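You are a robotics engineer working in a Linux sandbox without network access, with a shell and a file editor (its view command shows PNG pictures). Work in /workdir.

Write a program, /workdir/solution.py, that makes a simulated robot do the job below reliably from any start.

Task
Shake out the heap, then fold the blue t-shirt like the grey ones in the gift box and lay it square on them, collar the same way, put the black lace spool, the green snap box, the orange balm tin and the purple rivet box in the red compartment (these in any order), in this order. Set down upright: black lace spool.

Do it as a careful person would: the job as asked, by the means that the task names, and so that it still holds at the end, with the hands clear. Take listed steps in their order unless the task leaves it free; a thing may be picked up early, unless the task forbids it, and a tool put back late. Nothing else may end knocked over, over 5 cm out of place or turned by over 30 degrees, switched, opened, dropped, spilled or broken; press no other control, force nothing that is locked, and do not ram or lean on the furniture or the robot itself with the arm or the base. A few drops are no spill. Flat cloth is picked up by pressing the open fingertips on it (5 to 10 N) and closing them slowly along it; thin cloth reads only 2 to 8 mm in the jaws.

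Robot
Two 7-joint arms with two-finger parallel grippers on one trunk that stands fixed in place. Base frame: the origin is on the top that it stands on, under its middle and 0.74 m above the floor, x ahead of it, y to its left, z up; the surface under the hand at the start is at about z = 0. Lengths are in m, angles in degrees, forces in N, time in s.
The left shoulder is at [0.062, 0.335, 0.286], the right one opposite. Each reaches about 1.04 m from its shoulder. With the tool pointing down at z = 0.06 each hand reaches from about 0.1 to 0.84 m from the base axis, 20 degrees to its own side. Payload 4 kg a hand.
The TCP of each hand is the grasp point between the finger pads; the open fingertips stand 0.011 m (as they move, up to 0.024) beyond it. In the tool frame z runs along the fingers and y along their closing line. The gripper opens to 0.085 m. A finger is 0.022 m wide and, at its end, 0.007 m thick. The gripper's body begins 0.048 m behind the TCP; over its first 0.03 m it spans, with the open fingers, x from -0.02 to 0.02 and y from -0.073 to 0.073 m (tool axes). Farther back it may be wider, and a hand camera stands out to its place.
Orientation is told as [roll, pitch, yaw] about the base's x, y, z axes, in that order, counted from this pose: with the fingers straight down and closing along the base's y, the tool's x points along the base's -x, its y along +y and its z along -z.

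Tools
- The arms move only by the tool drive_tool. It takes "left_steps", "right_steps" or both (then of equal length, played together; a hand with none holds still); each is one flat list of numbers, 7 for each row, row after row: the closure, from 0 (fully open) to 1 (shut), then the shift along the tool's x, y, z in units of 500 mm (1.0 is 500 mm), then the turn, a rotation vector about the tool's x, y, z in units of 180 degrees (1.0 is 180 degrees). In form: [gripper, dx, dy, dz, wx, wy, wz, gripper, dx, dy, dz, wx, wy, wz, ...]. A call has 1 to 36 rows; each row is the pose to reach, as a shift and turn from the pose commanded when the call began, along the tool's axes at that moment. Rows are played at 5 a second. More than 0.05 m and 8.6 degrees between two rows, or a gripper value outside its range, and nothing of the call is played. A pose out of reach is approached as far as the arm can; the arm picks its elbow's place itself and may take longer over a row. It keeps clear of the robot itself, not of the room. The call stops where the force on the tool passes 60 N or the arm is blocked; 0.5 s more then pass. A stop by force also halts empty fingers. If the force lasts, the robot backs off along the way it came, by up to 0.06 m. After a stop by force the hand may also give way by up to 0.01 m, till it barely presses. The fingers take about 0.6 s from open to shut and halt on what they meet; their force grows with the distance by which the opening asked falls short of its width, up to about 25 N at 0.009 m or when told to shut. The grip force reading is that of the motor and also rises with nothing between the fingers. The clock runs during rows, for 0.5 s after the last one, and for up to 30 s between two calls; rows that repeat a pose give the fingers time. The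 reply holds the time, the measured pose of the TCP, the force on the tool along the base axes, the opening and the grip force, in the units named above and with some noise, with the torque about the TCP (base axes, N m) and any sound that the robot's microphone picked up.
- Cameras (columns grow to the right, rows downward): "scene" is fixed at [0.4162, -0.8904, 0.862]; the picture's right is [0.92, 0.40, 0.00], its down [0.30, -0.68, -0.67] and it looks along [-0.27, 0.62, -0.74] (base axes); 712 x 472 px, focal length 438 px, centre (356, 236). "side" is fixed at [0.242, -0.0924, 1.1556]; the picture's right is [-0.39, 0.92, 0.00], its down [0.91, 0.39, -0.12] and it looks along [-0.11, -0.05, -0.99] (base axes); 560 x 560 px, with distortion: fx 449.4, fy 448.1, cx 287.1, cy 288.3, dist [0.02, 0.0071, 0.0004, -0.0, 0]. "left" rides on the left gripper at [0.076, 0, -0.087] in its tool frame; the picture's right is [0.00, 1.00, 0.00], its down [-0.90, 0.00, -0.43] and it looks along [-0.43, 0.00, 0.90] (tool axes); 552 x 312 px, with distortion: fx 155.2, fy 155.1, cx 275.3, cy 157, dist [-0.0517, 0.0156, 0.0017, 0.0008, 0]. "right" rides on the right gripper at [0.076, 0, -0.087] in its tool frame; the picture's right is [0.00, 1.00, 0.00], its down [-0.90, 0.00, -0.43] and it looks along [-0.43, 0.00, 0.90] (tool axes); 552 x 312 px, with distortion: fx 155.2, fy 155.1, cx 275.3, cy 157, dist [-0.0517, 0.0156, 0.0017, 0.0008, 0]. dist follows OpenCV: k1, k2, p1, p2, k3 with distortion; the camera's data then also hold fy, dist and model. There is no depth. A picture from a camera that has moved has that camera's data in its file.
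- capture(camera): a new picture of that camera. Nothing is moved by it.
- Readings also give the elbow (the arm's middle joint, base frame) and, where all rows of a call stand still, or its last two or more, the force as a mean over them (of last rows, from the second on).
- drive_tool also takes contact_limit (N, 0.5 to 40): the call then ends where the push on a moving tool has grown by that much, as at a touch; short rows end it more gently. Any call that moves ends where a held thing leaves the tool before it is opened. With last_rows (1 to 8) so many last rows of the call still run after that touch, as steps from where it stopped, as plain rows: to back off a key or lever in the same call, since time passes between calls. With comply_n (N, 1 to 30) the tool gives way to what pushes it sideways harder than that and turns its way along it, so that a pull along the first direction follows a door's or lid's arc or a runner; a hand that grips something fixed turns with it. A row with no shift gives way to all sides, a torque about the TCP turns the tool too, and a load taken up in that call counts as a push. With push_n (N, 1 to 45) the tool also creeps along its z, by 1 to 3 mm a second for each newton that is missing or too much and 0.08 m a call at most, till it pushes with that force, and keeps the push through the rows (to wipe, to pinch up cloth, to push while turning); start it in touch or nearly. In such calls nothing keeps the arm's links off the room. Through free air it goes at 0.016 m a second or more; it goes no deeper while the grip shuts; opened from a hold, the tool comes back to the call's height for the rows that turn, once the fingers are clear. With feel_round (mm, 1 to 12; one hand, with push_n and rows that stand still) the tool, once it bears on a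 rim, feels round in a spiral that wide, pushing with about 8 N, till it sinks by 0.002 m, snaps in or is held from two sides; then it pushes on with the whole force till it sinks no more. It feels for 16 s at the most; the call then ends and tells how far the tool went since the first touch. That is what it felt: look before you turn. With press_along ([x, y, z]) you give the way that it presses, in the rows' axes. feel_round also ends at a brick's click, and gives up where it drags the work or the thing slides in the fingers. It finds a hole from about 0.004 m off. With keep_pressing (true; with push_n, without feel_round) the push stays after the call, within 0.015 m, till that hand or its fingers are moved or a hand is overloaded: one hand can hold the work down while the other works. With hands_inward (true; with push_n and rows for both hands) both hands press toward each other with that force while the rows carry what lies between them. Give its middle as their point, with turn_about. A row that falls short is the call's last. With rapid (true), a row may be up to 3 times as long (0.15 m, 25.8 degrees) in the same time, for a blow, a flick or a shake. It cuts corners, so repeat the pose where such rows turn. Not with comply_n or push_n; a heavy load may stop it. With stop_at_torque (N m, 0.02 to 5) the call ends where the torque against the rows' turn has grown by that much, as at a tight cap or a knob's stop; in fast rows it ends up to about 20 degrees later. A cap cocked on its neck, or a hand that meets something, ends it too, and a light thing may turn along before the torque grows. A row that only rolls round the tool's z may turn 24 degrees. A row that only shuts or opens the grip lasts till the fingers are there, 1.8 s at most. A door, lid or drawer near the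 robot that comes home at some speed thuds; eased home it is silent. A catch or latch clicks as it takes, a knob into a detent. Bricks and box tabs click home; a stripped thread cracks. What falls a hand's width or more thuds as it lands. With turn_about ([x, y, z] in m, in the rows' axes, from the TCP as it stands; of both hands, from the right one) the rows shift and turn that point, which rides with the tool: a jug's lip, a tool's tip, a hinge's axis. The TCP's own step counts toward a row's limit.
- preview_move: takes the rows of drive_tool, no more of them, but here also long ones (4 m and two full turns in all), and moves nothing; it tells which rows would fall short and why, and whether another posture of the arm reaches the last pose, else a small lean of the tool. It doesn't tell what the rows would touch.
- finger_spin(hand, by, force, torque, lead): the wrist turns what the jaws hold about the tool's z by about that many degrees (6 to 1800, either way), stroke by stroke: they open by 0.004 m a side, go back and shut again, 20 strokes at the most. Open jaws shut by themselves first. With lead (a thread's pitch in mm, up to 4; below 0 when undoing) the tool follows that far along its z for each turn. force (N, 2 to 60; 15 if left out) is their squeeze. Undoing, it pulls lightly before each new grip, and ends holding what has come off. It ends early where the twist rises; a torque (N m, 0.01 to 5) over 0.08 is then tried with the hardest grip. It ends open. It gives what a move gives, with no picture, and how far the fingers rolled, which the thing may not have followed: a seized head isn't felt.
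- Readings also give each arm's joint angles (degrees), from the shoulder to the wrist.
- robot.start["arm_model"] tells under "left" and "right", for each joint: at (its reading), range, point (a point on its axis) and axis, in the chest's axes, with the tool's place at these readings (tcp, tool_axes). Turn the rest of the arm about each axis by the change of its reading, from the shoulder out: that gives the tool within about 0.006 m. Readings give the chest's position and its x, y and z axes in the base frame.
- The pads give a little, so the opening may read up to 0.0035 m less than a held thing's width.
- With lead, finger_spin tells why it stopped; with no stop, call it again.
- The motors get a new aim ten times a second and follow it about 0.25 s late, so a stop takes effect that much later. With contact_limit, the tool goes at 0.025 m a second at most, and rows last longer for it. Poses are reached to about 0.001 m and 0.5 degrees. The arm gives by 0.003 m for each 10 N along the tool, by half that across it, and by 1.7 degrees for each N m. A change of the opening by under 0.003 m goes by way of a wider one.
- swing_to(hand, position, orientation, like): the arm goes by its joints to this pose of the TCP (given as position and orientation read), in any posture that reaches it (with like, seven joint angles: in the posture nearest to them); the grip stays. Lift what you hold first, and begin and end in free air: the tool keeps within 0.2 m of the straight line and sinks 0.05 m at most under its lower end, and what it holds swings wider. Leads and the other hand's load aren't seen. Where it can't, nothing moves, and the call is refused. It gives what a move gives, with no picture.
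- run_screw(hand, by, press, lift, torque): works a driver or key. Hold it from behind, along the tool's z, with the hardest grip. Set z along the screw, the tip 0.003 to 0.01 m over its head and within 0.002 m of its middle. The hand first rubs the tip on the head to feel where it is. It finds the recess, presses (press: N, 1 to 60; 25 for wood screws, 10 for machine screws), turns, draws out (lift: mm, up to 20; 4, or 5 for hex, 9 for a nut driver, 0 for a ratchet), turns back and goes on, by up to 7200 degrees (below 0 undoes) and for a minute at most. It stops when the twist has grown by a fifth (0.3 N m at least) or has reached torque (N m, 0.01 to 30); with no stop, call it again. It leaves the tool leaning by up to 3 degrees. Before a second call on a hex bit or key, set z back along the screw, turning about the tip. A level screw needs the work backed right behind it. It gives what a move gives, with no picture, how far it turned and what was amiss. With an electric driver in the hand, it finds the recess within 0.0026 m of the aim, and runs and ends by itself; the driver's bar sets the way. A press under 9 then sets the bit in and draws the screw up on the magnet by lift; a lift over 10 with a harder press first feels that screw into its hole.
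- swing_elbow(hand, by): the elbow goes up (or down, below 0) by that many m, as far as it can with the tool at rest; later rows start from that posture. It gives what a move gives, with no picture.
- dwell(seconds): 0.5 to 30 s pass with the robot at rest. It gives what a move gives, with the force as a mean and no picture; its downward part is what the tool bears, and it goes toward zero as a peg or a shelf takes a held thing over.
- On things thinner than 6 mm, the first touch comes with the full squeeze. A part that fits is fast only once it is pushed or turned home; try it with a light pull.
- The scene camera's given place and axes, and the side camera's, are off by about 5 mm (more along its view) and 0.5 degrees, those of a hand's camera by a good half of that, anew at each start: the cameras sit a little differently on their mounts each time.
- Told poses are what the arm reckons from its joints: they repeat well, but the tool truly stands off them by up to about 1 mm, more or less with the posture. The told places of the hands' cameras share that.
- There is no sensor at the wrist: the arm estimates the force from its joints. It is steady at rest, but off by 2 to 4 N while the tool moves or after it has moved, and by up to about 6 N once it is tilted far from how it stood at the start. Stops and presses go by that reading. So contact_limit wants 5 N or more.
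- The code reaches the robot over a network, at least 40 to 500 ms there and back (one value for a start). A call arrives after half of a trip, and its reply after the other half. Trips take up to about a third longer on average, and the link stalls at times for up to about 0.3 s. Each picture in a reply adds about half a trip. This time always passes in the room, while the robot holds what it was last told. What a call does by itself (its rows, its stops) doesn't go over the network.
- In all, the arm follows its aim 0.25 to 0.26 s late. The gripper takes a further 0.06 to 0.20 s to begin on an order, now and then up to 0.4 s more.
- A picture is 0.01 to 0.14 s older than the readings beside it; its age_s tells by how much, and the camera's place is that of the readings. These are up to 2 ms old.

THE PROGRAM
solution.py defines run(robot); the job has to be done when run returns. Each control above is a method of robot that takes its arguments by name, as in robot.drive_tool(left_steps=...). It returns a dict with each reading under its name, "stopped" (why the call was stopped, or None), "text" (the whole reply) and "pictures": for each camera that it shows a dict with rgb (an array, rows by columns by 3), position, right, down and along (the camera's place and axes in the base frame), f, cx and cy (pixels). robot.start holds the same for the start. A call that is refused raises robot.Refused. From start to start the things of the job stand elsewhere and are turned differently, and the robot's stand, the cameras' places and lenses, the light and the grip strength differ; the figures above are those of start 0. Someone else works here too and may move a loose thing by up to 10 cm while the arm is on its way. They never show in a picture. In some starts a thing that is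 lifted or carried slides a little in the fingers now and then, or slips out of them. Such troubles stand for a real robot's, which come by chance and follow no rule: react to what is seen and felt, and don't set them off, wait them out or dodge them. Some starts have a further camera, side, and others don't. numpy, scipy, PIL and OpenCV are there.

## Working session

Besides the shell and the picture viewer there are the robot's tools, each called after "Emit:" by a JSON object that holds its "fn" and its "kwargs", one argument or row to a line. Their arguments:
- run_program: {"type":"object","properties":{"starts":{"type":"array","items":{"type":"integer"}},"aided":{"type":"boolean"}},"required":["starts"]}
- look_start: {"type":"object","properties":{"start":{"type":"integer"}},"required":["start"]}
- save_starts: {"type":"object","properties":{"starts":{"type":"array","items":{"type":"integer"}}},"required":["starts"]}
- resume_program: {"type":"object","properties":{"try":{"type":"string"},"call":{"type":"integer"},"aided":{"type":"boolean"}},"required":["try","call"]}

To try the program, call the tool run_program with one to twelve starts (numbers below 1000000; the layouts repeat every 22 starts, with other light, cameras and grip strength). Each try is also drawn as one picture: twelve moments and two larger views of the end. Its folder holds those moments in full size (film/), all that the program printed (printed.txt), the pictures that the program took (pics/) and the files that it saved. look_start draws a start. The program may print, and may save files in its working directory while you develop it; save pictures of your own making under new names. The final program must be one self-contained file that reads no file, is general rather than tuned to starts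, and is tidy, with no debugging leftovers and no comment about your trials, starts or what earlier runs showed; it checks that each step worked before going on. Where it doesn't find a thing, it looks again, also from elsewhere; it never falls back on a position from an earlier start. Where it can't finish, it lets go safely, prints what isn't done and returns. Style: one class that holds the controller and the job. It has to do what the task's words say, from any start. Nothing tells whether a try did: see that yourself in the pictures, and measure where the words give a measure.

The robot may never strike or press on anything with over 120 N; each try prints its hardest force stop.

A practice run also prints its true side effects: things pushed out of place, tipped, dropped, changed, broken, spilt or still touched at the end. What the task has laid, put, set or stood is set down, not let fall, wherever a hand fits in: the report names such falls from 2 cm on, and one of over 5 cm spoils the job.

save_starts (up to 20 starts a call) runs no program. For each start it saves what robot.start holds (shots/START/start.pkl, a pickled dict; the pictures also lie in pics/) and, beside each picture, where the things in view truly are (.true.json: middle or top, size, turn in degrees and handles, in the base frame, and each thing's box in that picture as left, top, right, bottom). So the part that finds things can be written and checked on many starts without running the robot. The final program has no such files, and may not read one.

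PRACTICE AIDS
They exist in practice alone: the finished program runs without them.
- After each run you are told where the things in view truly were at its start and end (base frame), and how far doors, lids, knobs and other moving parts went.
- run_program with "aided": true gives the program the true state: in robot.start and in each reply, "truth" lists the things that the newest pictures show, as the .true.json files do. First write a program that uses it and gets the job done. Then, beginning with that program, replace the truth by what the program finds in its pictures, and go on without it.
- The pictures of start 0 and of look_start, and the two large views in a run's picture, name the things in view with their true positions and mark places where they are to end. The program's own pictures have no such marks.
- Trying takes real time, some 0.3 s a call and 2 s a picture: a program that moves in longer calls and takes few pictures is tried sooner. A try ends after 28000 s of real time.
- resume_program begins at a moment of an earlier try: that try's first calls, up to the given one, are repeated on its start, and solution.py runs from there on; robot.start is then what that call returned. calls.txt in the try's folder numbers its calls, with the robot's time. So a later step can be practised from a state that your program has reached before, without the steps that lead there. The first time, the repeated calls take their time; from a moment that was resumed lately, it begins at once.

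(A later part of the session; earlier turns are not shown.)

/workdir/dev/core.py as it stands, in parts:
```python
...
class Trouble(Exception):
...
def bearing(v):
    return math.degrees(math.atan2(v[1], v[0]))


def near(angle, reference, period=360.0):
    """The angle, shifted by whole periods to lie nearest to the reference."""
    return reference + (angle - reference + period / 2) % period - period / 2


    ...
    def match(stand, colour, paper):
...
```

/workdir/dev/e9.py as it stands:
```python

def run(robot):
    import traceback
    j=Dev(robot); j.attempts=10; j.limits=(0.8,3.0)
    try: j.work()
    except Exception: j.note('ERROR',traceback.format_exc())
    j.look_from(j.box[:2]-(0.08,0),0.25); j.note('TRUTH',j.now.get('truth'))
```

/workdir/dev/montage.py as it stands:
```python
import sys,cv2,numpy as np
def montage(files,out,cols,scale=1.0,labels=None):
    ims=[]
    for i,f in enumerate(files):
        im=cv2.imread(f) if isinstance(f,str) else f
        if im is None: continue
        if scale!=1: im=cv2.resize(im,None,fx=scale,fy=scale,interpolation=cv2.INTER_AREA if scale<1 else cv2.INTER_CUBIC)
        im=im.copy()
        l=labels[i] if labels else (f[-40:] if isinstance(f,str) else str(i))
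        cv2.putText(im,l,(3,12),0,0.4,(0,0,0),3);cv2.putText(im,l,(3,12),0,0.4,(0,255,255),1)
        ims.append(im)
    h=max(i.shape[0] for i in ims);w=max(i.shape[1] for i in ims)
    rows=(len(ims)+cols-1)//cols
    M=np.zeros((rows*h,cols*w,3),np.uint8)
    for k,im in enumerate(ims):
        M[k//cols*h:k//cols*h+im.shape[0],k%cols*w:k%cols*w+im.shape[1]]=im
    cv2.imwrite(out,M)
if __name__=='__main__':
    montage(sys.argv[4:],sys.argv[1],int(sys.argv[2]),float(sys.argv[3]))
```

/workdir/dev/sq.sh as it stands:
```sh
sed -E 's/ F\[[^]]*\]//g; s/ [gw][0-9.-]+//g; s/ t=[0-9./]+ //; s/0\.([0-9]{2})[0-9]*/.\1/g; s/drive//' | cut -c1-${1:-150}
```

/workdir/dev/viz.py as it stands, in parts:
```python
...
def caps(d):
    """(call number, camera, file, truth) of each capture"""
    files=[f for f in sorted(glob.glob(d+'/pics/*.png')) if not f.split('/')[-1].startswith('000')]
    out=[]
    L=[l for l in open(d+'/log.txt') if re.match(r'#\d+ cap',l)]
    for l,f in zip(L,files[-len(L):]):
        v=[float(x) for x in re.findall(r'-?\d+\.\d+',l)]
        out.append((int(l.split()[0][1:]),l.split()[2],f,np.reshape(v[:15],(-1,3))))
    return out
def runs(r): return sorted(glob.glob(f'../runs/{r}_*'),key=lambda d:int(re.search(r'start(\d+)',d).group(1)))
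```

View /workdir/dev/m1.png

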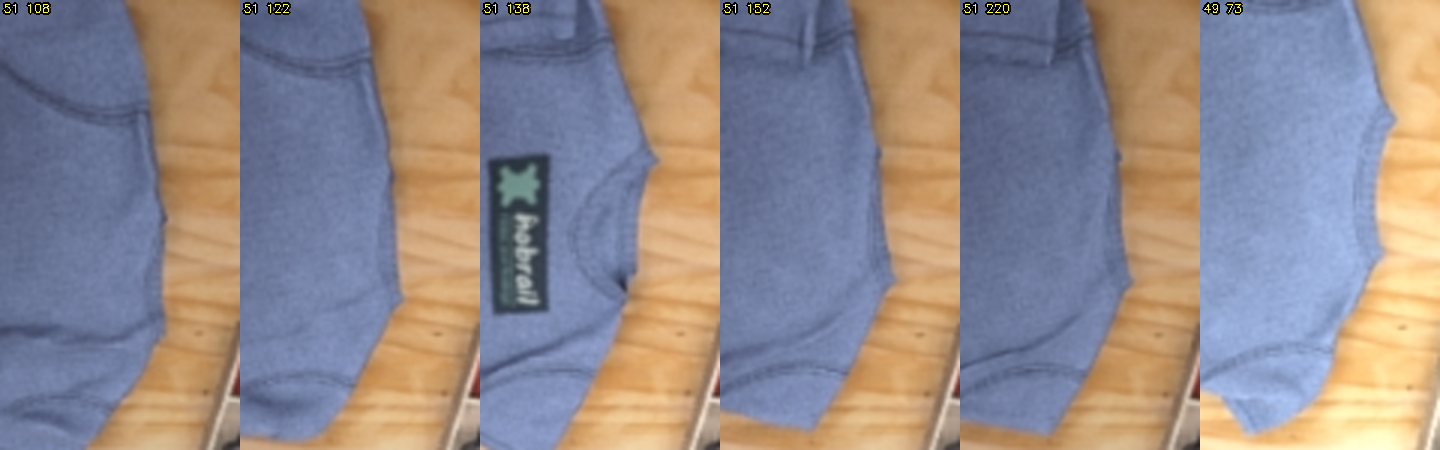

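```bash
cd /workdir; f=runs/011_start52/log.txt; sed -n '/^#47 /,/^#58 /p;/^#89 /,/^#101 /p' $f | grep -v ' cap \|TEXT' | grep -B1 -A0 -E '^(pinched|span)' | grep -v '^--' | sed -E 's/ q\[[^]]*\]//g' | sh dev/sq.sh; grep -hE '^#(47|61|89|104) cap' $f | sed 's/0\././g; s/, /,/g'; grep -l 'r \[0.4[0-9]* -0.8[45]' runs/01*/log.txt; g=$(grep -l 'r \[0.4[0-9]* -0.8[45]' runs/01*/log.txt | head -1); grep -E '^(LOCATE|CLOSE) black|STOP' $g | sh dev/sq.sh 70
```

```text
#51  | l [.59 -.30 .02] [-45 18 -17] | r [.27 -.29 .02] [0 -10 0] 
pinched [.00, .00]
#53  | l [.59 -.04 .53] [0 25 -19] | r [.27 -.04 .53] [0 6 8] 
span .31 .30 False
#93  | l [.63 .07 .02] [136 15 -14] | r [.67 -.20 .02] [162 29 -9] 
pinched [.00, .00]
#96  | l [.58 -.05 .53] [-180 23 -18] | r [.28 -.04 .53] [-1 17 19] STOP stopped in row 1 (left hand): the force on the tool changed by as much as was
span .29 .30 True
#47 cap right [[.276,-.306,.002],[.607,-.314,.011],[.677,.054,.01],[.188,.046,.001]] [.434,.031,.005] .82 .034
#61 cap right [[.273,.074,.018],[.579,.087,.019],[.586,-.287,.02],[.275,-.291,.016]] [.43,-.369,.004] .82 .025
#89 cap right [[.685,-.218,.011],[.637,.1,.002],[.278,.074,.003],[.359,-.375,.01]] [.206,-.134,.002] .92 .033
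#104 cap right [[.279,.082,.006],[.551,.089,.017],[.545,-.294,.011],[.252,-.224,.001]] [.437,-.369,.005] .76 .034
runs/010_start39/log.txt
#173  | r [.29 -.67 .03] [-12 0 0] q[-83 47 -42 111 48 41 0] STOP stop
#194  | r [.31 -.62 .03] [-12 0 0] q[-79 45 -44 117 50 40 -10] STOP st
#211  | r [.32 -.56 .03] [-11 -10 2] q[-68 48 -46 114 48 52 -19] STOP 
LOCATE black lace spool [.05, .18, 37.087, 0.0]
CLOSE black lace spool [.05, .18, .61, 0.0]
#226  | r [.40 -.51 .08] [-12 -20 4] q[-54 53 -51 95 39 75 -22] STOP s
LOCATE black lace spool [.44, -.46, 26.78, 90.0]
CLOSE black lace spool [.44, -.46, 81.017, 90.0]
#239  | r [.45 -.19 .03] [0 0 0] q[-12 48 -46 112 51 44 -64] STOP stop
LOCATE black lace spool [.45, -.19, 94.607, 90.0]
CLOSE black lace spool [.44, -.19, 269.175, 90.0]
#253  | r [.45 -.20 .06] [49 -15 34] q[-43 76 -74 101 40 58 12] STOP s
LOCATE black lace spool [.43, -.18, 89.201, 90.0]
CLOSE black lace spool [.43, -.18, 25.26, 90.0]
#266  | r [.34 -.51 .03] [-12 -39 8] q[2 64 49 91 155 -80 -137] STOP s
LOCATE black lace spool [.33, -.51, 2.28, 0.0]
LOCATE black lace spool None
LOCATE black lace spool [.39, -.84, -2.137, 90.0]
CLOSE black lace spool None
LOCATE black lace spool [.33, -.51, 11.416, 0.0]
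```

```bash
cd /workdir/dev; cat > t43.py <<'E'
import sys
from viz import *
num=lambda s:[float(x) for x in re.findall(r'-?\d+\.\d+',s)]
R=[]
for r in sys.argv[1].split(','):
  for d in runs(r):
    L=[l for l in open(d+'/log.txt').read().split('\n') if 'TEXT' not in l];T=None
    for j,l in enumerate(L):
        if re.match(r'#\d+ cap',l) and len(num(l))>=15: T=np.reshape(num(l)[:15],(-1,3))
        if l.startswith('span') and ' 0.304 ' in l:
            k=max(i for i in range(j) if L[i].startswith('pinched'));P=re.findall(r'\| [lr] \[([^]]*)\] \[([^]]*)\]',L[k-1])
            line=C.bearing(T[1]-T[0]);turns=[round(C.near(float(o.split()[0])-line,0,180)) for p,o in P]
            dist=[round(1000*np.linalg.norm(T[:2,:2]-np.array(p.split(),float)[:2]-0.024*np.radians(np.array(o.split()[1:],float)),axis=1).min()) for p,o in P]
            nx=[x for x in L[j:] if re.match(r'#\d+ cap',x)][0];U=np.reshape(num(nx)[:15],(-1,3));st=[x for x in L[j:] if x.startswith('STATE')]
            if not st: continue
            s=st[0].split();R.append((float(s[9]),f"{r[1:]}-{d[-2:]} turns {turns} in {dist} w {[round(1e4*v) for v in num(L[k])]} span {l.split()[1]} -> hem {np.linalg.norm(U[0]-U[1]):.2f} open {s[5]} miss {s[9]}".replace('0.','.').replace(', ',','),turns,dist))
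R.sort(key=lambda r:-r[0]);print(len(R))
for r in R[:12]: print(r[1])
T=np.array([r[2] for r in R]);M=np.array([r[0] for r in R]);D=np.array([r[3] for r in R])
for lo,hi in ((0,20),(20,40),(40,91)):
    k=(np.abs(T).max(1)>=lo)&(np.abs(T).max(1)<hi);print(lo,hi,k.sum(),(M[k]>0.035).sum())
print(np.percentile(D,[10,50,90]))
E
python3 t43.py 008,009,010,011
```

```text
Traceback (most recent call last):
  File "/workdir/dev/t43.py", line 14, in <module>
    nx=[x for x in L[j:] if re.match(r'#\d+ cap',x)][0];U=np.reshape(num(nx)[:15],(-1,3));st=[x for x in L[j:] if x.startswith('STATE')]
       ~~~~~~~~~~~~~~~~~~~~~~~~~~~~~~~~~~~~~~~~~~~~~^^^
IndexError: list index out of range
```

```bash
cd /workdir/dev; sed -i "s/^            nx=\[x for x in L\[j:\]/            if not any(x.startswith('STATE') for x in L[j:]): continue\n&/" t43.py; python3 t43.py 008,009,010,011
```

```text
112
08-20 turns [7,7] in [265,57] w [40,44] span .312 -> hem .10 open .843 miss inf
10-38 turns [3,3] in [27,23] w [40,44] span .312 -> hem .34 open .893 miss .1
11-52 turns [-44,1] in [3,15] w [23,23] span .312 -> hem .31 open .892 miss .1
11-52 turns [37,63] in [29,14] w [29,32] span .29 -> hem .27 open .823 miss .1
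08-t9 turns [-4,-19] in [57,46] w [36,36] span .312 -> hem .30 open .86 miss .099
11-56 turns [43,30] in [31,16] w [36,36] span .252 -> hem .19 open .848 miss .099
11-56 turns [2,-29] in [33,3] w [43,24] span .312 -> hem .30 open .99 miss .026
10-44 turns [-1,-1] in [9,10] w [36,88] span .312 -> hem .30 open .961 miss .025
10-44 turns [-2,-2] in [9,11] w [36,31] span .312 -> hem .31 open .956 miss .025
08-t1 turns [2,-28] in [12,18] w [84,31] span .312 -> hem .34 open .96 miss .023
10-44 turns [8,9] in [10,13] w [36,31] span .312 -> hem .31 open .93 miss .023
08-15 turns [-75,-2] in [32,4] w [21,32] span .282 -> hem .28 open .947 miss .022
0 20 64 3
20 40 24 0
40 91 24 3
[ 5. 12. 23.]
```

```bash
cd /workdir/dev; wc -l core.py job.py devtools.py e9.py; cat core.py
```

```text
  801 core.py
  686 job.py
   42 devtools.py
    7 e9.py
 1536 total
import contextlib
import itertools
import math

import cv2
import numpy as np
from scipy import ndimage, optimize
from scipy.spatial import cKDTree
from scipy.spatial.transform import Rotation

HANDS = ("left", "right")
SIDE = {"left": 1, "right": -1}
UPPER_ARM, FOREARM, HAND_LENGTH = 0.421, 0.314, 0.31
HAND_CORNERS = np.array([(x, side * y, z) for side in (1, -1) for x, y, z in (
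    (0.105, 0.03, -0.09), (0.025, 0.066, -0.06), (-0.025, 0.066, -0.06), (0.085, 0.05, -0.2), (-0.07, 0.03, -0.12))])
WALL, SHELF_EDGE, SHELF_HEIGHT = 0.69, 0.34, 0.875
CELL = 0.002
MAP_ORIGIN = np.array([-0.12, -0.86])
MAP_SHAPE = (420, 640)
TABLE = (-0.09, 0.69, -0.83, 0.41)
MAST_FOOT = (-0.2, 0.075, -0.055, 0.055)
PILE_HEIGHT = 0.042
WOOD = np.array([198.0, 160.0, 112.0], np.float32)

# The flat shirt: first coordinate toward the collar, second across.
HALF_PATTERN = np.array([[0.22, 0.053], [0.171, 0.157], [0.097, 0.263], [0.01, 0.21], [0.03, 0.17], [-0.255, 0.17]])
PATTERN = np.vstack([[0.203, 0.0], HALF_PATTERN, HALF_PATTERN[::-1] * [1, -1]])
CLOTH = np.array([p for p in np.mgrid[-0.3:0.3:0.005, -0.3:0.3:0.005].reshape(2, -1).T
                  if cv2.pointPolygonTest(PATTERN.astype(np.float32), p, False) > 0])
HEM_SPOT = HALF_PATTERN[-1] + [0.018, -0.018]
PRINT = np.mgrid[0.08:0.121:0.02, -0.05:0.051:0.02].reshape(2, -1).T
FLAT = np.array([0.43, -0.16, -90.0, 0.0, 1.0])
BITE = 0.024
FOLD_TILT = 45
NARROWER = 0.005
TAPER = 0.036
ASKEW = 1.8
SHOULDER = np.array([0.14, 0.158])
SLEEVE_TIP = HALF_PATTERN[2]
BOX_AT_HAND = np.array([0.5, -0.56, 0.0])

# The small things as convex parts round their middles, each with its paint.
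BARE, COLOURED, LABEL, NO_LABEL = range(1, 5)
RING = np.array([(math.cos(a), math.sin(a), z) for a in np.arange(16) * math.pi / 8 for z in (-1, 1)])
CUBE = np.array(list(itertools.product((-1, 1), repeat=3)))
SHIRT, SPOOL = "blue t-shirt", "black lace spool"
THINGS = {
    "purple rivet box": [(CUBE * [0.017, 0.02, 0.018], COLOURED)],
    "orange balm tin": [(RING * [0.0195, 0.0195, 0.017], COLOURED)],
    "green snap box": [(CUBE * [0.017, 0.02, 0.018], COLOURED)],
    SPOOL: [(RING * [0.017, 0.017, 0.021], COLOURED),
            (RING * [0.019, 0.019, 0.002] + [0, 0, 0.023], BARE), (RING * [0.012, 0.012, 0] + [0, 0, 0.025], LABEL),
            (RING * [0.019, 0.019, 0.002] - [0, 0, 0.023], BARE), (RING * [0.012, 0.012, 0] - [0, 0, 0.025], NO_LABEL)],
}
SLOTS = dict(zip(THINGS, (-0.084, -0.028, 0.028, 0.084)))
LOOKOUTS = [(0.15, 0.15), (0.45, 0.05), (0.45, -0.3), (0.4, -0.6), (0.2, -0.12)]
FREE_PLACE = np.array([0.45, -0.2])
RECTANGLE = np.array([[1, 1], [-1, 1], [-1, -1], [1, -1]]) / 2


class Trouble(Exception):
    """A step could not be completed."""


def unit(v):
    v = np.asarray(v, float)
    return v / max(np.linalg.norm(v), 1e-9)


def direction(angle):
    return np.array([math.cos(math.radians(angle)), math.sin(math.radians(angle))])


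def bearing(v):
    return math.degrees(math.atan2(v[1], v[0]))


def near(angle, reference, period=360.0):
    """The angle, shifted by whole periods to lie nearest to the reference."""
    return reference + (angle - reference + period / 2) % period - period / 2


def pose(xy, z, heading, lean=(0.0, 0.0)):
    """A tool pose: place, bearing of the camera's side, and lean of the fingers along x and y."""
    return np.array([xy[0], xy[1], z, heading, lean[0], lean[1]], float)


def raised(p, by):
    return p + [0, 0, by, 0, 0, 0]


def tool_axes(p):
    lean = Rotation.from_rotvec([p[5], -p[4], 0.0], degrees=True)
    return (lean * Rotation.from_euler("z", p[3], degrees=True)).as_matrix() @ np.diag([1.0, -1.0, -1.0])


def pose_of(place, axes, heading):
    """The pose with these tool axes, its heading counted near the given one."""
    lean = unit(axes[:2, 2]) * math.degrees(math.acos(min(1.0, -axes[2, 2])))
    upright = Rotation.from_rotvec([-lean[1], lean[0], 0.0], degrees=True).apply(axes[:, 0])
    return pose(place, place[2], near(bearing(upright), heading), lean)


def tilted(p, lean):
    """The pose turned about a level axis, so that the fingers lean further along x and y."""
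    turn = Rotation.from_rotvec([lean[1], -lean[0], 0.0], degrees=True)
    return pose_of(p[:3], turn.as_matrix() @ tool_axes(p), p[3])


def closure_for(opening):
    return float(np.clip(1 - opening / 0.085, 0, 1))


def tip_length(closure):
    """How far the fingertips stand beyond the TCP."""
    return 0.024 - 0.0572 + math.sqrt(0.0572 ** 2 - (0.0425 * (1 - closure) - 0.006) ** 2)


def by_tips(p, closure=1.0):
    """The pose that brings the lowest edge of the fingertips, rather than the TCP, to the place of p."""
    axes = tool_axes(p)
    tip = tip_length(closure) * axes[:, 2] - 0.011 * np.clip(5 * axes[2, 0], -1, 1) * axes[:, 0]
    return p - [*tip, 0, 0, 0]


def overstep(p):
    """How far the hand comes too near to the wall ahead and to the shelf above, as a change of pose."""
    axes = tool_axes(p)
    wrist = p[:3] - HAND_LENGTH * axes[:, 2] + [0.075, 0, 0.05]
    ahead = max(wrist[0], p[0] + (HAND_CORNERS @ axes[0]).max()) - WALL
    above = min(wrist[0] - SHELF_EDGE, wrist[2] - SHELF_HEIGHT)
    return np.maximum([ahead, 0, above, 0, 0, 0], 0)


def project(picture, points):
    """Pixels of points given in the base frame; far outside where the camera cannot see them."""
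    rel = np.asarray(points, float) - picture["position"]
    depth = np.maximum(rel @ picture["along"], 1e-6)
    x, y = rel @ picture["right"] / depth, rel @ picture["down"] / depth
    r = x * x + y * y
    k1, k2, p1, p2, k3 = picture.get("dist", np.zeros(5))
    s = 1 + r * (k1 + r * (k2 + r * k3))
    u = picture["f"] * (x * s + 2 * p1 * x * y + p2 * (r + 2 * x * x)) + picture["cx"]
    v = picture.get("fy", picture["f"]) * (y * s + p1 * (r + 2 * y * y) + 2 * p2 * x * y) + picture["cy"]
    return np.where((r < 6)[..., None], np.stack([u, v], -1), -1e3)


def cell_places(cells):
    return MAP_ORIGIN + CELL * np.asarray(cells, float)


MAP_XY = cell_places(np.moveaxis(np.indices(MAP_SHAPE), 0, -1))


def at(grid, places):
    """The values of a map at places on the table."""
    cells = np.clip(np.round((np.asarray(places) - MAP_ORIGIN) / CELL).astype(int), 0, np.array(MAP_SHAPE) - 1)
    return grid[cells[..., 0], cells[..., 1]]


def inside(xy, bounds):
    return (xy[..., 0] > bounds[0]) & (xy[..., 0] < bounds[1]) & (xy[..., 1] > bounds[2]) & (xy[..., 1] < bounds[3])


def tones(rgb):
    """Blueness, greenness and lightness as log ratios."""
    r, g, b = np.moveaxis(np.log(np.maximum(rgb, 0) + 4), -1, 0)
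    return b - r, g - (r + b) / 2, (r + g + b) / 3 - math.log(150)


def sample(picture, points):
    """Colours at a grid of points in the base frame; black where the picture does not show them."""
    uv = project(picture, points).astype(np.float32)
    return cv2.remap(np.asarray(picture["rgb"], np.float32), uv[..., 0], uv[..., 1], cv2.INTER_LINEAR)


def plan_view(picture, z):
    """The picture drawn on the level plane at height z."""
    return sample(picture, np.dstack([MAP_XY, np.full(MAP_SHAPE, z)]))


def wood_colour(picture):
    """The colour that the table has in a picture."""
    view = plan_view(picture, 0.0)
    colours = view[inside(MAP_XY, TABLE) & (view.min(-1) > 25)]
    if len(colours) < 500:
        return WOOD
    blue, green, _ = tones(colours)
    return np.median(colours[(blue < np.percentile(blue, 25) + 0.3) & (np.abs(green - 0.07) < 0.15)], axis=0)


def balanced(picture, usual=None):
    """The picture freed of colour cast and exposure by the table's colour; if that is washed out, by its usual one."""
    wood = wood_colour(picture)
    if usual is not None and wood[0] > 222:
        wood = usual * wood[2] / usual[2]
    rgb = np.array(picture["rgb"], np.float32)
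    clipped_blue = (rgb[..., 2] > 248) & (rgb[..., 1] > 210) & (rgb[..., 0] < 240)
    rgb[clipped_blue, 2] = 1.2 * rgb[clipped_blue, 1]
    return {**picture, "rgb": rgb * (WOOD / wood)}


def clear_view(picture, u, v):
    """How many pixels a place in a hand camera's picture is from its border and from the fingers."""
    rows, columns = picture["rgb"].shape[:2]
    aside = np.abs(u - picture["cx"]) / picture["f"]
    between = 0.48 * (aside < 0.3) * (picture.get("opening", 0.0) > 0.07)
    fingers = picture["cy"] + picture["f"] * (0.07 + between + 0.7 * np.maximum(aside - 0.55, 0))
    return np.minimum.reduce([u, columns - 1 - u, v, rows - 1 - v, fingers - v])


def mosaic(pictures, z):
    """One plan view from pictures of the hand cameras, without the fingers; the nearest camera counts most."""
    points = np.dstack([MAP_XY, np.full(MAP_SHAPE, z)])
    total, weights = np.zeros((*MAP_SHAPE, 3)), np.full(MAP_SHAPE, 1e-12)
    for picture in pictures:
        room = clear_view(picture, *np.moveaxis(project(picture, points), -1, 0))
        weight = np.clip(room - 1, 0, 10) / np.linalg.norm(points - picture["position"], axis=-1) ** 8
        total += weight[..., None] * sample(picture, points)
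        weights += weight
    return (total / weights[..., None]).astype(np.float32)


def outline(mask):
    contours = cv2.findContours(mask.astype(np.uint8), cv2.RETR_EXTERNAL, cv2.CHAIN_APPROX_NONE)[0]
    return cell_places(max(contours, key=len)[:, 0, ::-1])


def along_edges(polygon, spacing):
    """Points round a polygon, its corners among them."""
    return np.vstack([np.linspace(a, b, max(1, round(np.linalg.norm(b - a) / spacing)), endpoint=False)
                      for a, b in zip(polygon, np.roll(polygon, -1, axis=0))])


def largest_part(mask):
    labels, count = ndimage.label(mask)
    return labels == 1 + np.argmax(np.bincount(labels.ravel())[1:]) if count else mask


def shirt_mask(view, tray):
    """Where the blue shirt, with its print, is in a plan view; the dark tray must not pass for cloth."""
    blue, green, light = tones(cv2.GaussianBlur(view, (0, 0), 0.7))
    free = inside(MAP_XY, (TABLE[0], 0.715, *TABLE[2:])) & ~inside(MAP_XY, MAST_FOOT)
    cloth = ndimage.binary_opening(free & (green > -0.2) & np.where(tray, (blue > 0.28) & (green > -0.08) & (light > -0.6),
                                                                    (blue > 0.17) & (light > -1.3)))
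    printed = ndimage.binary_opening(free & ~tray & (blue > -0.15) & (green > -0.01) & (view.min(-1) > 0))
    joined = ndimage.binary_closing(cloth | printed, iterations=2)
    mask = ndimage.binary_propagation(largest_part(cloth), mask=joined)
    return ndimage.binary_fill_holes(mask | ndimage.binary_dilation(mask, iterations=2) & (blue > -0.12) & (light > -1.3))


def tray_mask(view):
    """Where the tray is: the dark thing that the green and purple boxes stand on."""
    boxes = ndimage.binary_opening(coloured(view, "green") | coloured(view, "purple"), iterations=3)
    dark = ndimage.binary_closing(coloured(view, "slate") | coloured(view, "orange") | boxes, iterations=2)
    dark = ndimage.binary_opening(dark & inside(MAP_XY, TABLE) & ~inside(MAP_XY, MAST_FOOT), iterations=4)
    tray = largest_part(ndimage.binary_propagation(boxes & dark, mask=dark))
    return ndimage.binary_dilation(hull_mask(MAP_XY[tray]), iterations=2)


def cut(polygon, normal, offset):
    """The part of a polygon that lies behind a line."""
    kept = []
    for a, b in zip(polygon, np.roll(polygon, -1, axis=0)):
        da, db = a @ normal - offset, b @ normal - offset
        if da <= 0:
            kept.append(a)
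        if da * db < 0:
            kept.append(a + (b - a) * da / (da - db))
    return np.reshape(kept, (-1, 2))


def area(polygon):
    return cv2.contourArea(polygon.astype(np.float32)) if len(polygon) > 2 else 0.0


def turned(points, angle):
    c, s = direction(angle)
    return np.asarray(points, float) @ np.array([[c, s], [-s, c]])


def on_table(points, lie):
    """Where points of the pattern are when the shirt lies as (x, y, turn, crease's normal, crease's offset)."""
    normal = direction(lie[3])
    beyond = np.maximum(np.asarray(points) @ normal - lie[4], 0)
    return turned(points - 2 * beyond[..., None] * normal, lie[2]) + lie[:2]


def local(points, frame):
    """Points of the table in a frame given as (x, y, turn)."""
    return turned(np.asarray(points) - frame[:2], -frame[2])


def placed(points, frame):
    return turned(points, frame[2]) + frame[:2]


def layers(lie):
    normal = direction(lie[3])
    parts = cut(PATTERN, normal, lie[4]), cut(PATTERN, -normal, -lie[4])
    return [on_table(part, lie) for part in parts if len(part) > 2]


def filled(polygons):
    mask = np.zeros(MAP_SHAPE, np.uint8)
    for polygon in polygons:
        cv2.fillPoly(mask, [np.round((polygon - MAP_ORIGIN)[:, ::-1] / CELL * 16).astype(np.int32)], 1, shift=4)
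    return mask


def hull_mask(points):
    return filled([cv2.convexHull(points.astype(np.float32))[:, 0]] if len(points) else []) > 0


def rings(mask):
    """The middle of a shape, and the shape sampled on rings round that middle."""
    m = cv2.moments(mask, True)
    middle = (m["m10"] / m["m00"], m["m01"] / m["m00"])
    polar = cv2.warpPolar(mask, (40, 90), middle, 0.4 / CELL, cv2.WARP_FILL_OUTLIERS)
    return cell_places(middle[::-1]), polar * np.sqrt(np.arange(40) + 0.5)


def fit_lie(mask, expected=None):
    """How the pattern, with one crease at most, best explains the outline: (misfit, lie)."""
    mask = mask.astype(np.uint8)
    middle, seen = rings(mask)
    spectrum, guesses = np.fft.rfft(seen, axis=0), []
    origin = cell_places(np.array(MAP_SHAPE) / 2)
    for normal in np.arange(0, 360, 7.5):
        for offset in np.arange(0, (PATTERN @ direction(normal)).max(), 0.02):
            centre, shape = rings(filled(layers(np.array([*origin, 0, normal, offset]))))
            shared = np.fft.irfft((spectrum * np.fft.rfft(shape, axis=0).conj()).sum(1))
            turn = -4.0 * np.argmax(shared)
            guesses.append(((shape ** 2).sum() - 2 * shared.max(),
                            [*(middle + turned(origin - centre, turn)), turn, normal, offset]))
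    starts = []
    for _, lie in sorted(guesses):
        if all(max(abs(near(lie[k] - other[k], 0)) for k in (2, 3)) > 20 for other in starts):
            starts.append(lie)

    rim = np.round((outline(mask) - MAP_ORIGIN) / CELL).astype(int)[::3]
    rim_places = cell_places(rim)

    def misfit(lie):
        parts = layers(lie)
        model = filled(parts)
        extra, missing = cv2.countNonZero(mask & ~model), cv2.countNonZero(model & ~mask)
        a = np.vstack(parts)
        edge = np.vstack([np.roll(part, -1, axis=0) for part in parts]) - a
        rel = rim_places[:, None] - a
        foot = np.clip((rel * edge).sum(-1) / ((edge ** 2).sum(-1) + 1e-12), 0, 1)
        gap = np.linalg.norm(rel - foot[..., None] * edge, axis=-1).min(1)
        return (extra + 0.4 * missing) / cv2.countNonZero(mask) + 0.2 * np.mean(gap ** 2 / (gap ** 2 + 0.008 ** 2))

    def refined(lie):
        for size in (1.0, 0.5, 0.3):
< truncated lines 363-535 >
...& (blue > -0.4) & (light > -2.0),
            "red": (blue < -0.6) & (green < -0.3),
            "slate": (np.abs(blue - 0.05) < 0.2) & (np.abs(light + 1.0) < 0.55) & (np.abs(green) < 0.1),
            "blue": (blue > 0.16) & (green > -0.15) & (green < 0.04) & (light > -1.3),
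            "white": (blue > -0.25) & (light > -0.55) & (np.abs(green) < 0.08),
            "pale": (blue > -0.58) & (light > -0.8),
            "dark": black | (light < -0.85) & (blue < -0.07) & (green > -0.15) & (green < 0.02),
            "black": black}[name.split()[0]]


def solid(name, stand, floor):
    """The parts of a thing that stands as (x, y, turn, tip) on a floor; tipped, its top points along the turn."""
    turn = Rotation.from_euler("yz", [stand[3], stand[2]], degrees=True).as_matrix()
    parts = [(points @ turn.T, paint) for points, paint in THINGS[name]]
    lowest = min(points[:, 2].min() for points, _ in parts)
    return [(points + [*stand[:2], floor - lowest], paint) for points, paint in parts]


def fit_thing(picture, name, guess, floor):
    """How a thing stands near a guessed place, and the share of its picture that this explains."""
    zoom = 3
    around = project(picture, [*guess, floor + 0.02] + CUBE * [0.04, 0.04, 0.03])
    first = around.min(0)
    u, v = np.meshgrid(*(np.arange(a, b, 1 / zoom, dtype=np.float32) for a, b in zip(first, around.max(0))))
    patch = cv2.remap(np.asarray(picture["rgb"], np.float32), u, v, cv2.INTER_LINEAR)
    clear = clear_view(picture, u, v) > 0

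    def match(stand, colour, paper):
        drawn = np.zeros(u.shape, np.uint8)
        parts = sorted(solid(name, stand, floor), key=lambda part: -np.linalg.norm(part[0].mean(0) - picture["position"]))
        for points, paint in parts:
            hull = cv2.convexHull(np.round((project(picture, points) - first) * zoom * 16).astype(np.int32))
            cv2.fillConvexPoly(drawn, hull, paint, shift=4)
        hits = (drawn == COLOURED) & colour | (drawn == LABEL) & paper & (stand[3] == 0)
        misses = (drawn == COLOURED) ^ colour | (drawn == LABEL) & ~paper | (drawn == NO_LABEL) & paper
        return np.count_nonzero(hits & clear) / (np.count_nonzero((hits | misses) & clear) + 1)

    if "box" in name:
        starts = [(turn, 0) for turn in (0, 45, 90, 135)]
    else:
        starts = [(0, 0), (0, 180)][:1 + (name == SPOOL)] + [(turn, 90) for turn in range(0, 360, 45)]
    fits = []
    for turn, tip in starts:
        body, label = ("dark", "pale") if name == SPOOL and tip == 90 else (name, "white")
        seen = ndimage.binary_fill_holes(ndimage.binary_closing(coloured(patch, body) & clear, iterations=zoom))
        masks = largest_part(seen), coloured(patch, label)
        simplex = [*guess, turn] + np.vstack([np.zeros(3), np.diag([0.008, 0.008, 20])])
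        best = optimize.minimize(lambda s: -match([*s, tip], *masks), simplex[0], method="Nelder-Mead",
                                 options={"initial_simplex": simplex, "maxfev": 60})
        fits.append((-best.fun - {0: 0.0, 90: 0.04, 180: 0.1}[tip], np.array([*best.x, tip])))
    return max(fits, key=lambda fit: fit[0])


def find_thing(picture, name, floor_at):
    """How a thing stands, as (x, y, turn, tip); None if the picture does not show it."""
    view = mosaic([picture], 0.02)
    colour = ndimage.binary_opening(ndimage.binary_closing(coloured(view, name)), iterations=2)
    if name == SPOOL:
        colour |= ndimage.binary_opening(coloured(view, "dark"), iterations=6)
    nearby = np.linalg.norm(MAP_XY - picture["position"][:2], axis=-1) < 1.5 * picture["position"][2]
    labels, count = ndimage.label(colour & nearby & inside(MAP_XY, TABLE) & ~inside(MAP_XY, MAST_FOOT))
    areas = np.bincount(labels.ravel()) * CELL ** 2
    fits = [(0.6, None)]
    for k in sorted(range(1, count + 1), key=lambda k: abs(math.log(areas[k] / 0.0015)))[:3]:
        if 0.0002 < areas[k] < 0.007:
            guess = MAP_XY[labels == k].mean(0)
            fits.append(fit_thing(picture, name, guess, floor_at(guess)))
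    return max(fits, key=lambda fit: fit[0])[1]


class Job:
    def __init__(self, robot):
        self.robot = robot
        self.now = robot.start
        self.shoulder = {"left": np.array([0.06, 0.33, 0.286]), "right": np.array([0.06, -0.33, 0.286])}
        self.aim = {h: self.measured(h) for h in HANDS}
        self.grip = {h: 1.0 if self.now[h + "_grip_force"] > 5 else closure_for(self.width(h)) for h in HANDS}
        self.wood, self.stands = {}, {}
        self.done = dict.fromkeys([SHIRT, *THINGS], False)
        self.tray = self.room = self.home = self.box = self.box_size = self.pile = self.pile_size = None

    # ------------------------------------------------------------------ control

    def note(self, *a):
        pass

    def show(self, *a, **k):
        pass

    def snap(self, *a, **k):
        pass

    def call(self, name, **arguments):
        reply = getattr(self.robot, name)(**arguments)
        self.now = {**self.now, **reply}
        return reply

    def picture(self, hand):
        picture = {**self.call("capture", camera=hand)["pictures"][hand], "opening": self.width(hand)}
        if hand not in self.wood:
            self.wood[hand] = wood_colour(picture)
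        return balanced(picture, self.wood[hand])

    def width(self, hand):
        return self.now[hand + "_gripper_width"]

    def force(self, hand):
        return np.array(self.now[hand + "_wrist_force"], float)

    def azimuth(self, hand, xy):
        return bearing(np.asarray(xy[:2]) - self.shoulder[hand][:2])

    def measured(self, hand):
        place = self.now[hand + "_position"]
        axes = Rotation.from_euler("xyz", self.now[hand + "_orientation"], degrees=True).as_matrix() * [-1, 1, -1]
        return pose_of(place, axes, self.azimuth(hand, place))

    def skeleton(self, hand, p, swivel=0.0):
        """Shoulder, elbow and wrist for a pose, with the elbow swivelled from the top; None if out of reach."""
        shoulder, wrist = self.shoulder[hand], p[:3] - HAND_LENGTH * tool_axes(p)[:, 2]
        reach, along = np.linalg.norm(wrist - shoulder), unit(wrist - shoulder)
        if not UPPER_ARM - FOREARM < reach < UPPER_ARM + FOREARM:
            return None
        out = Rotation.from_rotvec(along * swivel, degrees=True).apply(unit([0, 0, 1] - along[2] * along))
        foot = (UPPER_ARM ** 2 - FOREARM ** 2 + reach ** 2) / (2 * reach)
        return shoulder, shoulder + foot * along + math.sqrt(UPPER_ARM ** 2 - foot ** 2) * out, wrist

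    def posture(self, hand, p, swivel=0.0):
        """Joint angles for a pose; None if out of reach."""
        joints = self.skeleton(hand, p, swivel)
        if joints is None:
            return None
        upper, fore = (unit(v) for v in np.diff(joints, axis=0))
        hinge = unit(np.cross(upper, fore))

        def ball_joint(matrix, small):
            a, c = bearing(matrix[:2, 2]), bearing([-matrix[2, 0], matrix[2, 1]])
            b = math.degrees(math.acos(np.clip(matrix[2, 2], -1, 1)))
            return min((a, b, c), (near(a + 180, 0), -b, near(c + 180, 0)), key=lambda q: abs(q[small]))

        q1, q2, q3 = ball_joint(np.column_stack([np.cross(hinge, upper), hinge, upper]), 2)
        q5, q6, q7 = ball_joint(np.vstack([np.cross(hinge, fore), hinge, fore]) @ (tool_axes(p) * [-1, -1, 1]), 0)
        side = SIDE[hand]
        return np.array([-side * q1, q2, side * q3, math.degrees(math.acos(upper @ fore)), side * q5, q6, side * q7])

    def at_ease(self, hand, p, swivel=0.0):
        q = self.posture(hand, p, swivel)
        if q is None or not (30 < q[3] < 141 and abs(q[5]) < 108 and abs(q[6]) < 171):
            return False
        return not overstep(p).any() and np.linalg.norm(self.limbs(hand, p)[:, :2], axis=1).min() > 0.12

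    def limbs(self, hand, p):
        """Middles of balls, 0.1 m across, that fill the arm and the hand."""
        joints = [self.shoulder[hand] * [1, 1, 0], *self.skeleton(hand, p), p[:3] - 0.08 * tool_axes(p)[:, 2]]
        bulges = np.array([[0.06, 0, -0.09], [0.04, 0, -0.2], [-0.02, 0, -0.12], [0, 0.02, -0.06], [0, -0.02, -0.06]])
        return np.vstack([np.linspace(a, b, 15) for a, b in zip(joints, joints[1:])] + [p[:3] + bulges @ tool_axes(p).T])

    def arm_gap(self, poses):
        """About how far the two arms stay from each other."""
        if any(self.skeleton(h, p) is None for h, p in poses.items()):
            return 0.0
        left, right = (self.limbs(h, poses[h]) for h in HANDS)
        return cKDTree(left).query(right)[0].min() - 0.1

    def reach(self, hand, xy, z, heading, lean=(0.0, 0.0)):
        """The pose with the least further lean, outward or inward, that the arm takes with ease."""
        azimuth = self.azimuth(hand, xy)
        heading = np.clip(heading, azimuth - 160, azimuth + 160)
        for extra in sorted(range(-50, 80, 2), key=abs):
            p = pose(xy, z, heading, lean + extra * direction(azimuth))
            if self.at_ease(hand, p):
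                return p
        raise Trouble(f"the {hand} hand cannot reach {np.round(xy, 2)}")

    def reach_both(self, goals):
        """Poses for both hands, given as the arguments of reach, leaning so that the arms stay apart."""
        best, widest = None, -1.0
        for extras in sorted(itertools.product(range(0, 50, 8), repeat=2), key=sum):
            poses = {}
            for (hand, goal), extra in zip(goals.items(), extras):
                poses[hand] = self.reach(hand, *goal)
                poses[hand][4:] += extra * direction(self.azimuth(hand, goal[0]))
            if all(self.at_ease(h, p) for h, p in poses.items()) and self.arm_gap(poses) > widest:
                best, widest = poses, self.arm_gap(poses)
                if widest > 0.05:
                    break
        return best

    def easiest(self, options, gap=0.045):
        """Of each hand's poses, listed with their costs, the cheapest that keep the arms apart: (cost, poses)."""
        ranked = [sorted(choices, key=lambda choice: choice[0])[:40] for choices in options.values()]
        for option in sorted(itertools.product(*ranked), key=lambda o: sum(cost for cost, _ in o)):
            poses = {h: p for h, (_, p) in zip(options, option)}
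            if len(poses) == 1 or self.arm_gap(poses) > gap:
                return sum(cost for cost, _ in option), poses
        return math.inf, None

    def heading_for(self, hand, xy, closing):
        """The camera's side for jaws that close along this bearing, well within the wrist's range."""
        return near(closing + 90, self.azimuth(hand, xy), 180)

    def play(self, tracks, **options):
        """Play lists of (pose, closure) for one or both hands; tell why they stopped, if they did."""
        for first in range(0, len(next(iter(tracks.values()))), 36):
            steps = {}
            for hand, track in tracks.items():
                origin, axes = self.aim[hand][:3], tool_axes(self.aim[hand])
                steps[hand + "_steps"] = [
                    float(v) for p, closure in track[first:first + 36]
                    for v in (closure, *(axes.T @ (p[:3] - origin) / 0.5),
                              *(Rotation.from_matrix(axes.T @ tool_axes(p)).as_rotvec() / math.pi))]
            stopped = self.call("drive_tool", **steps, **options)["stopped"]
            for hand, track in tracks.items():
                wanted, self.grip[hand] = track[first:first + 36][-1]
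                got = self.measured(hand)
                missed = np.linalg.norm(got[:3] - wanted[:3]) > 0.008 or np.abs(got[3:] - wanted[3:]).max() > 3
                self.aim[hand] = got if stopped or missed or "push_n" in options else wanted
            if stopped:
                return stopped
        return None

    def move(self, ways, step=0.045, grip=None, rest=0, **options):
        """Take one or both hands through their way points, in step with each other."""
        ways = {h: np.vstack([self.aim[h], way]) for h, way in ways.items()}
        tracks = {h: [] for h in ways}
        for k in range(1, len(next(iter(ways.values())))):
            changes = [way[k] - way[k - 1] for way in ways.values()]
            rows = max(1, *(math.ceil(max(np.linalg.norm(c[:3]) / step, np.linalg.norm(c[3:]) / 8.0)) for c in changes))
            while True:
                legs = {h: np.array([p - overstep(p) for p in np.linspace(way[k - 1], way[k], rows + 1)])
                        for h, way in ways.items()}
                turns = [Rotation.from_matrix([tool_axes(p) for p in leg]) for leg in legs.values()]
                longest = max(np.linalg.norm(np.diff(leg[:, :3], axis=0), axis=1).max() for leg in legs.values())
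                if longest < 0.046 and max((t[:-1].inv() * t[1:]).magnitude().max() for t in turns) < math.radians(8.4):
                    break
                rows += 1
            for h, leg in legs.items():
                tracks[h] += [(p, self.grip[h] if grip is None else grip) for p in leg[1:]]
        return self.play({h: track + track[-1:] * rest for h, track in tracks.items()}, **options)

    def travel(self, goals, **options):
        """Take empty hands to new poses, the left one round the right arm if need be."""
        if len(goals) == 1:
            return self.move(goals, **options)
        best, widest = None, -math.inf
        for aside, share in itertools.product((0.0, 0.1, 0.2), (0.5, 0.2, 0.8)):
            ways = {h: [self.aim[h], self.aim[h] + share * (p - self.aim[h]), p] for h, p in goals.items()}
            ways["left"][1] += pose((0.0, aside), 0, 0)
            paths = [np.vstack([np.linspace(a, b, 6) for a, b in zip(ways[h], ways[h][1:])]) for h in HANDS]
            gap = min(self.arm_gap(dict(zip(HANDS, poses))) for poses in zip(*paths))
            if gap > widest + 0.005:
                best, widest = ways, gap
            if gap > 0.04:
                break
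        return self.move({h: way[1:] for h, way in best.items()}, **options)

    def jaws(self, hands, *closures, **options):
        return self.play({h: [(self.aim[h], c) for c in closures] for h in hands}, **options)

    def swing(self, hand, p, swivel=0.0):
        """Go to a pose by the joints, into the posture with this swivel of the elbow."""
        turn = Rotation.from_matrix(tool_axes(p) * [-1, 1, -1]).as_euler("xyz", degrees=True)
        self.call("swing_to", hand=hand, position=p[:3].tolist(), orientation=turn.tolist(),
                  like=self.posture(hand, p, swivel).tolist())
        self.aim[hand] = self.measured(hand)

    def untwist(self, hand):
        """Bring an arm whose elbow has wandered aside back into its working posture."""
        wanted = self.posture(hand, self.aim[hand])
        if wanted is not None and np.abs(wanted - self.now[hand + "_joint angles"])[:3].max() > 35:
            self.call("swing_elbow", hand=hand, by=0.3)
            with contextlib.suppress(self.robot.Refused):
                self.swing(hand, self.aim[hand])
```

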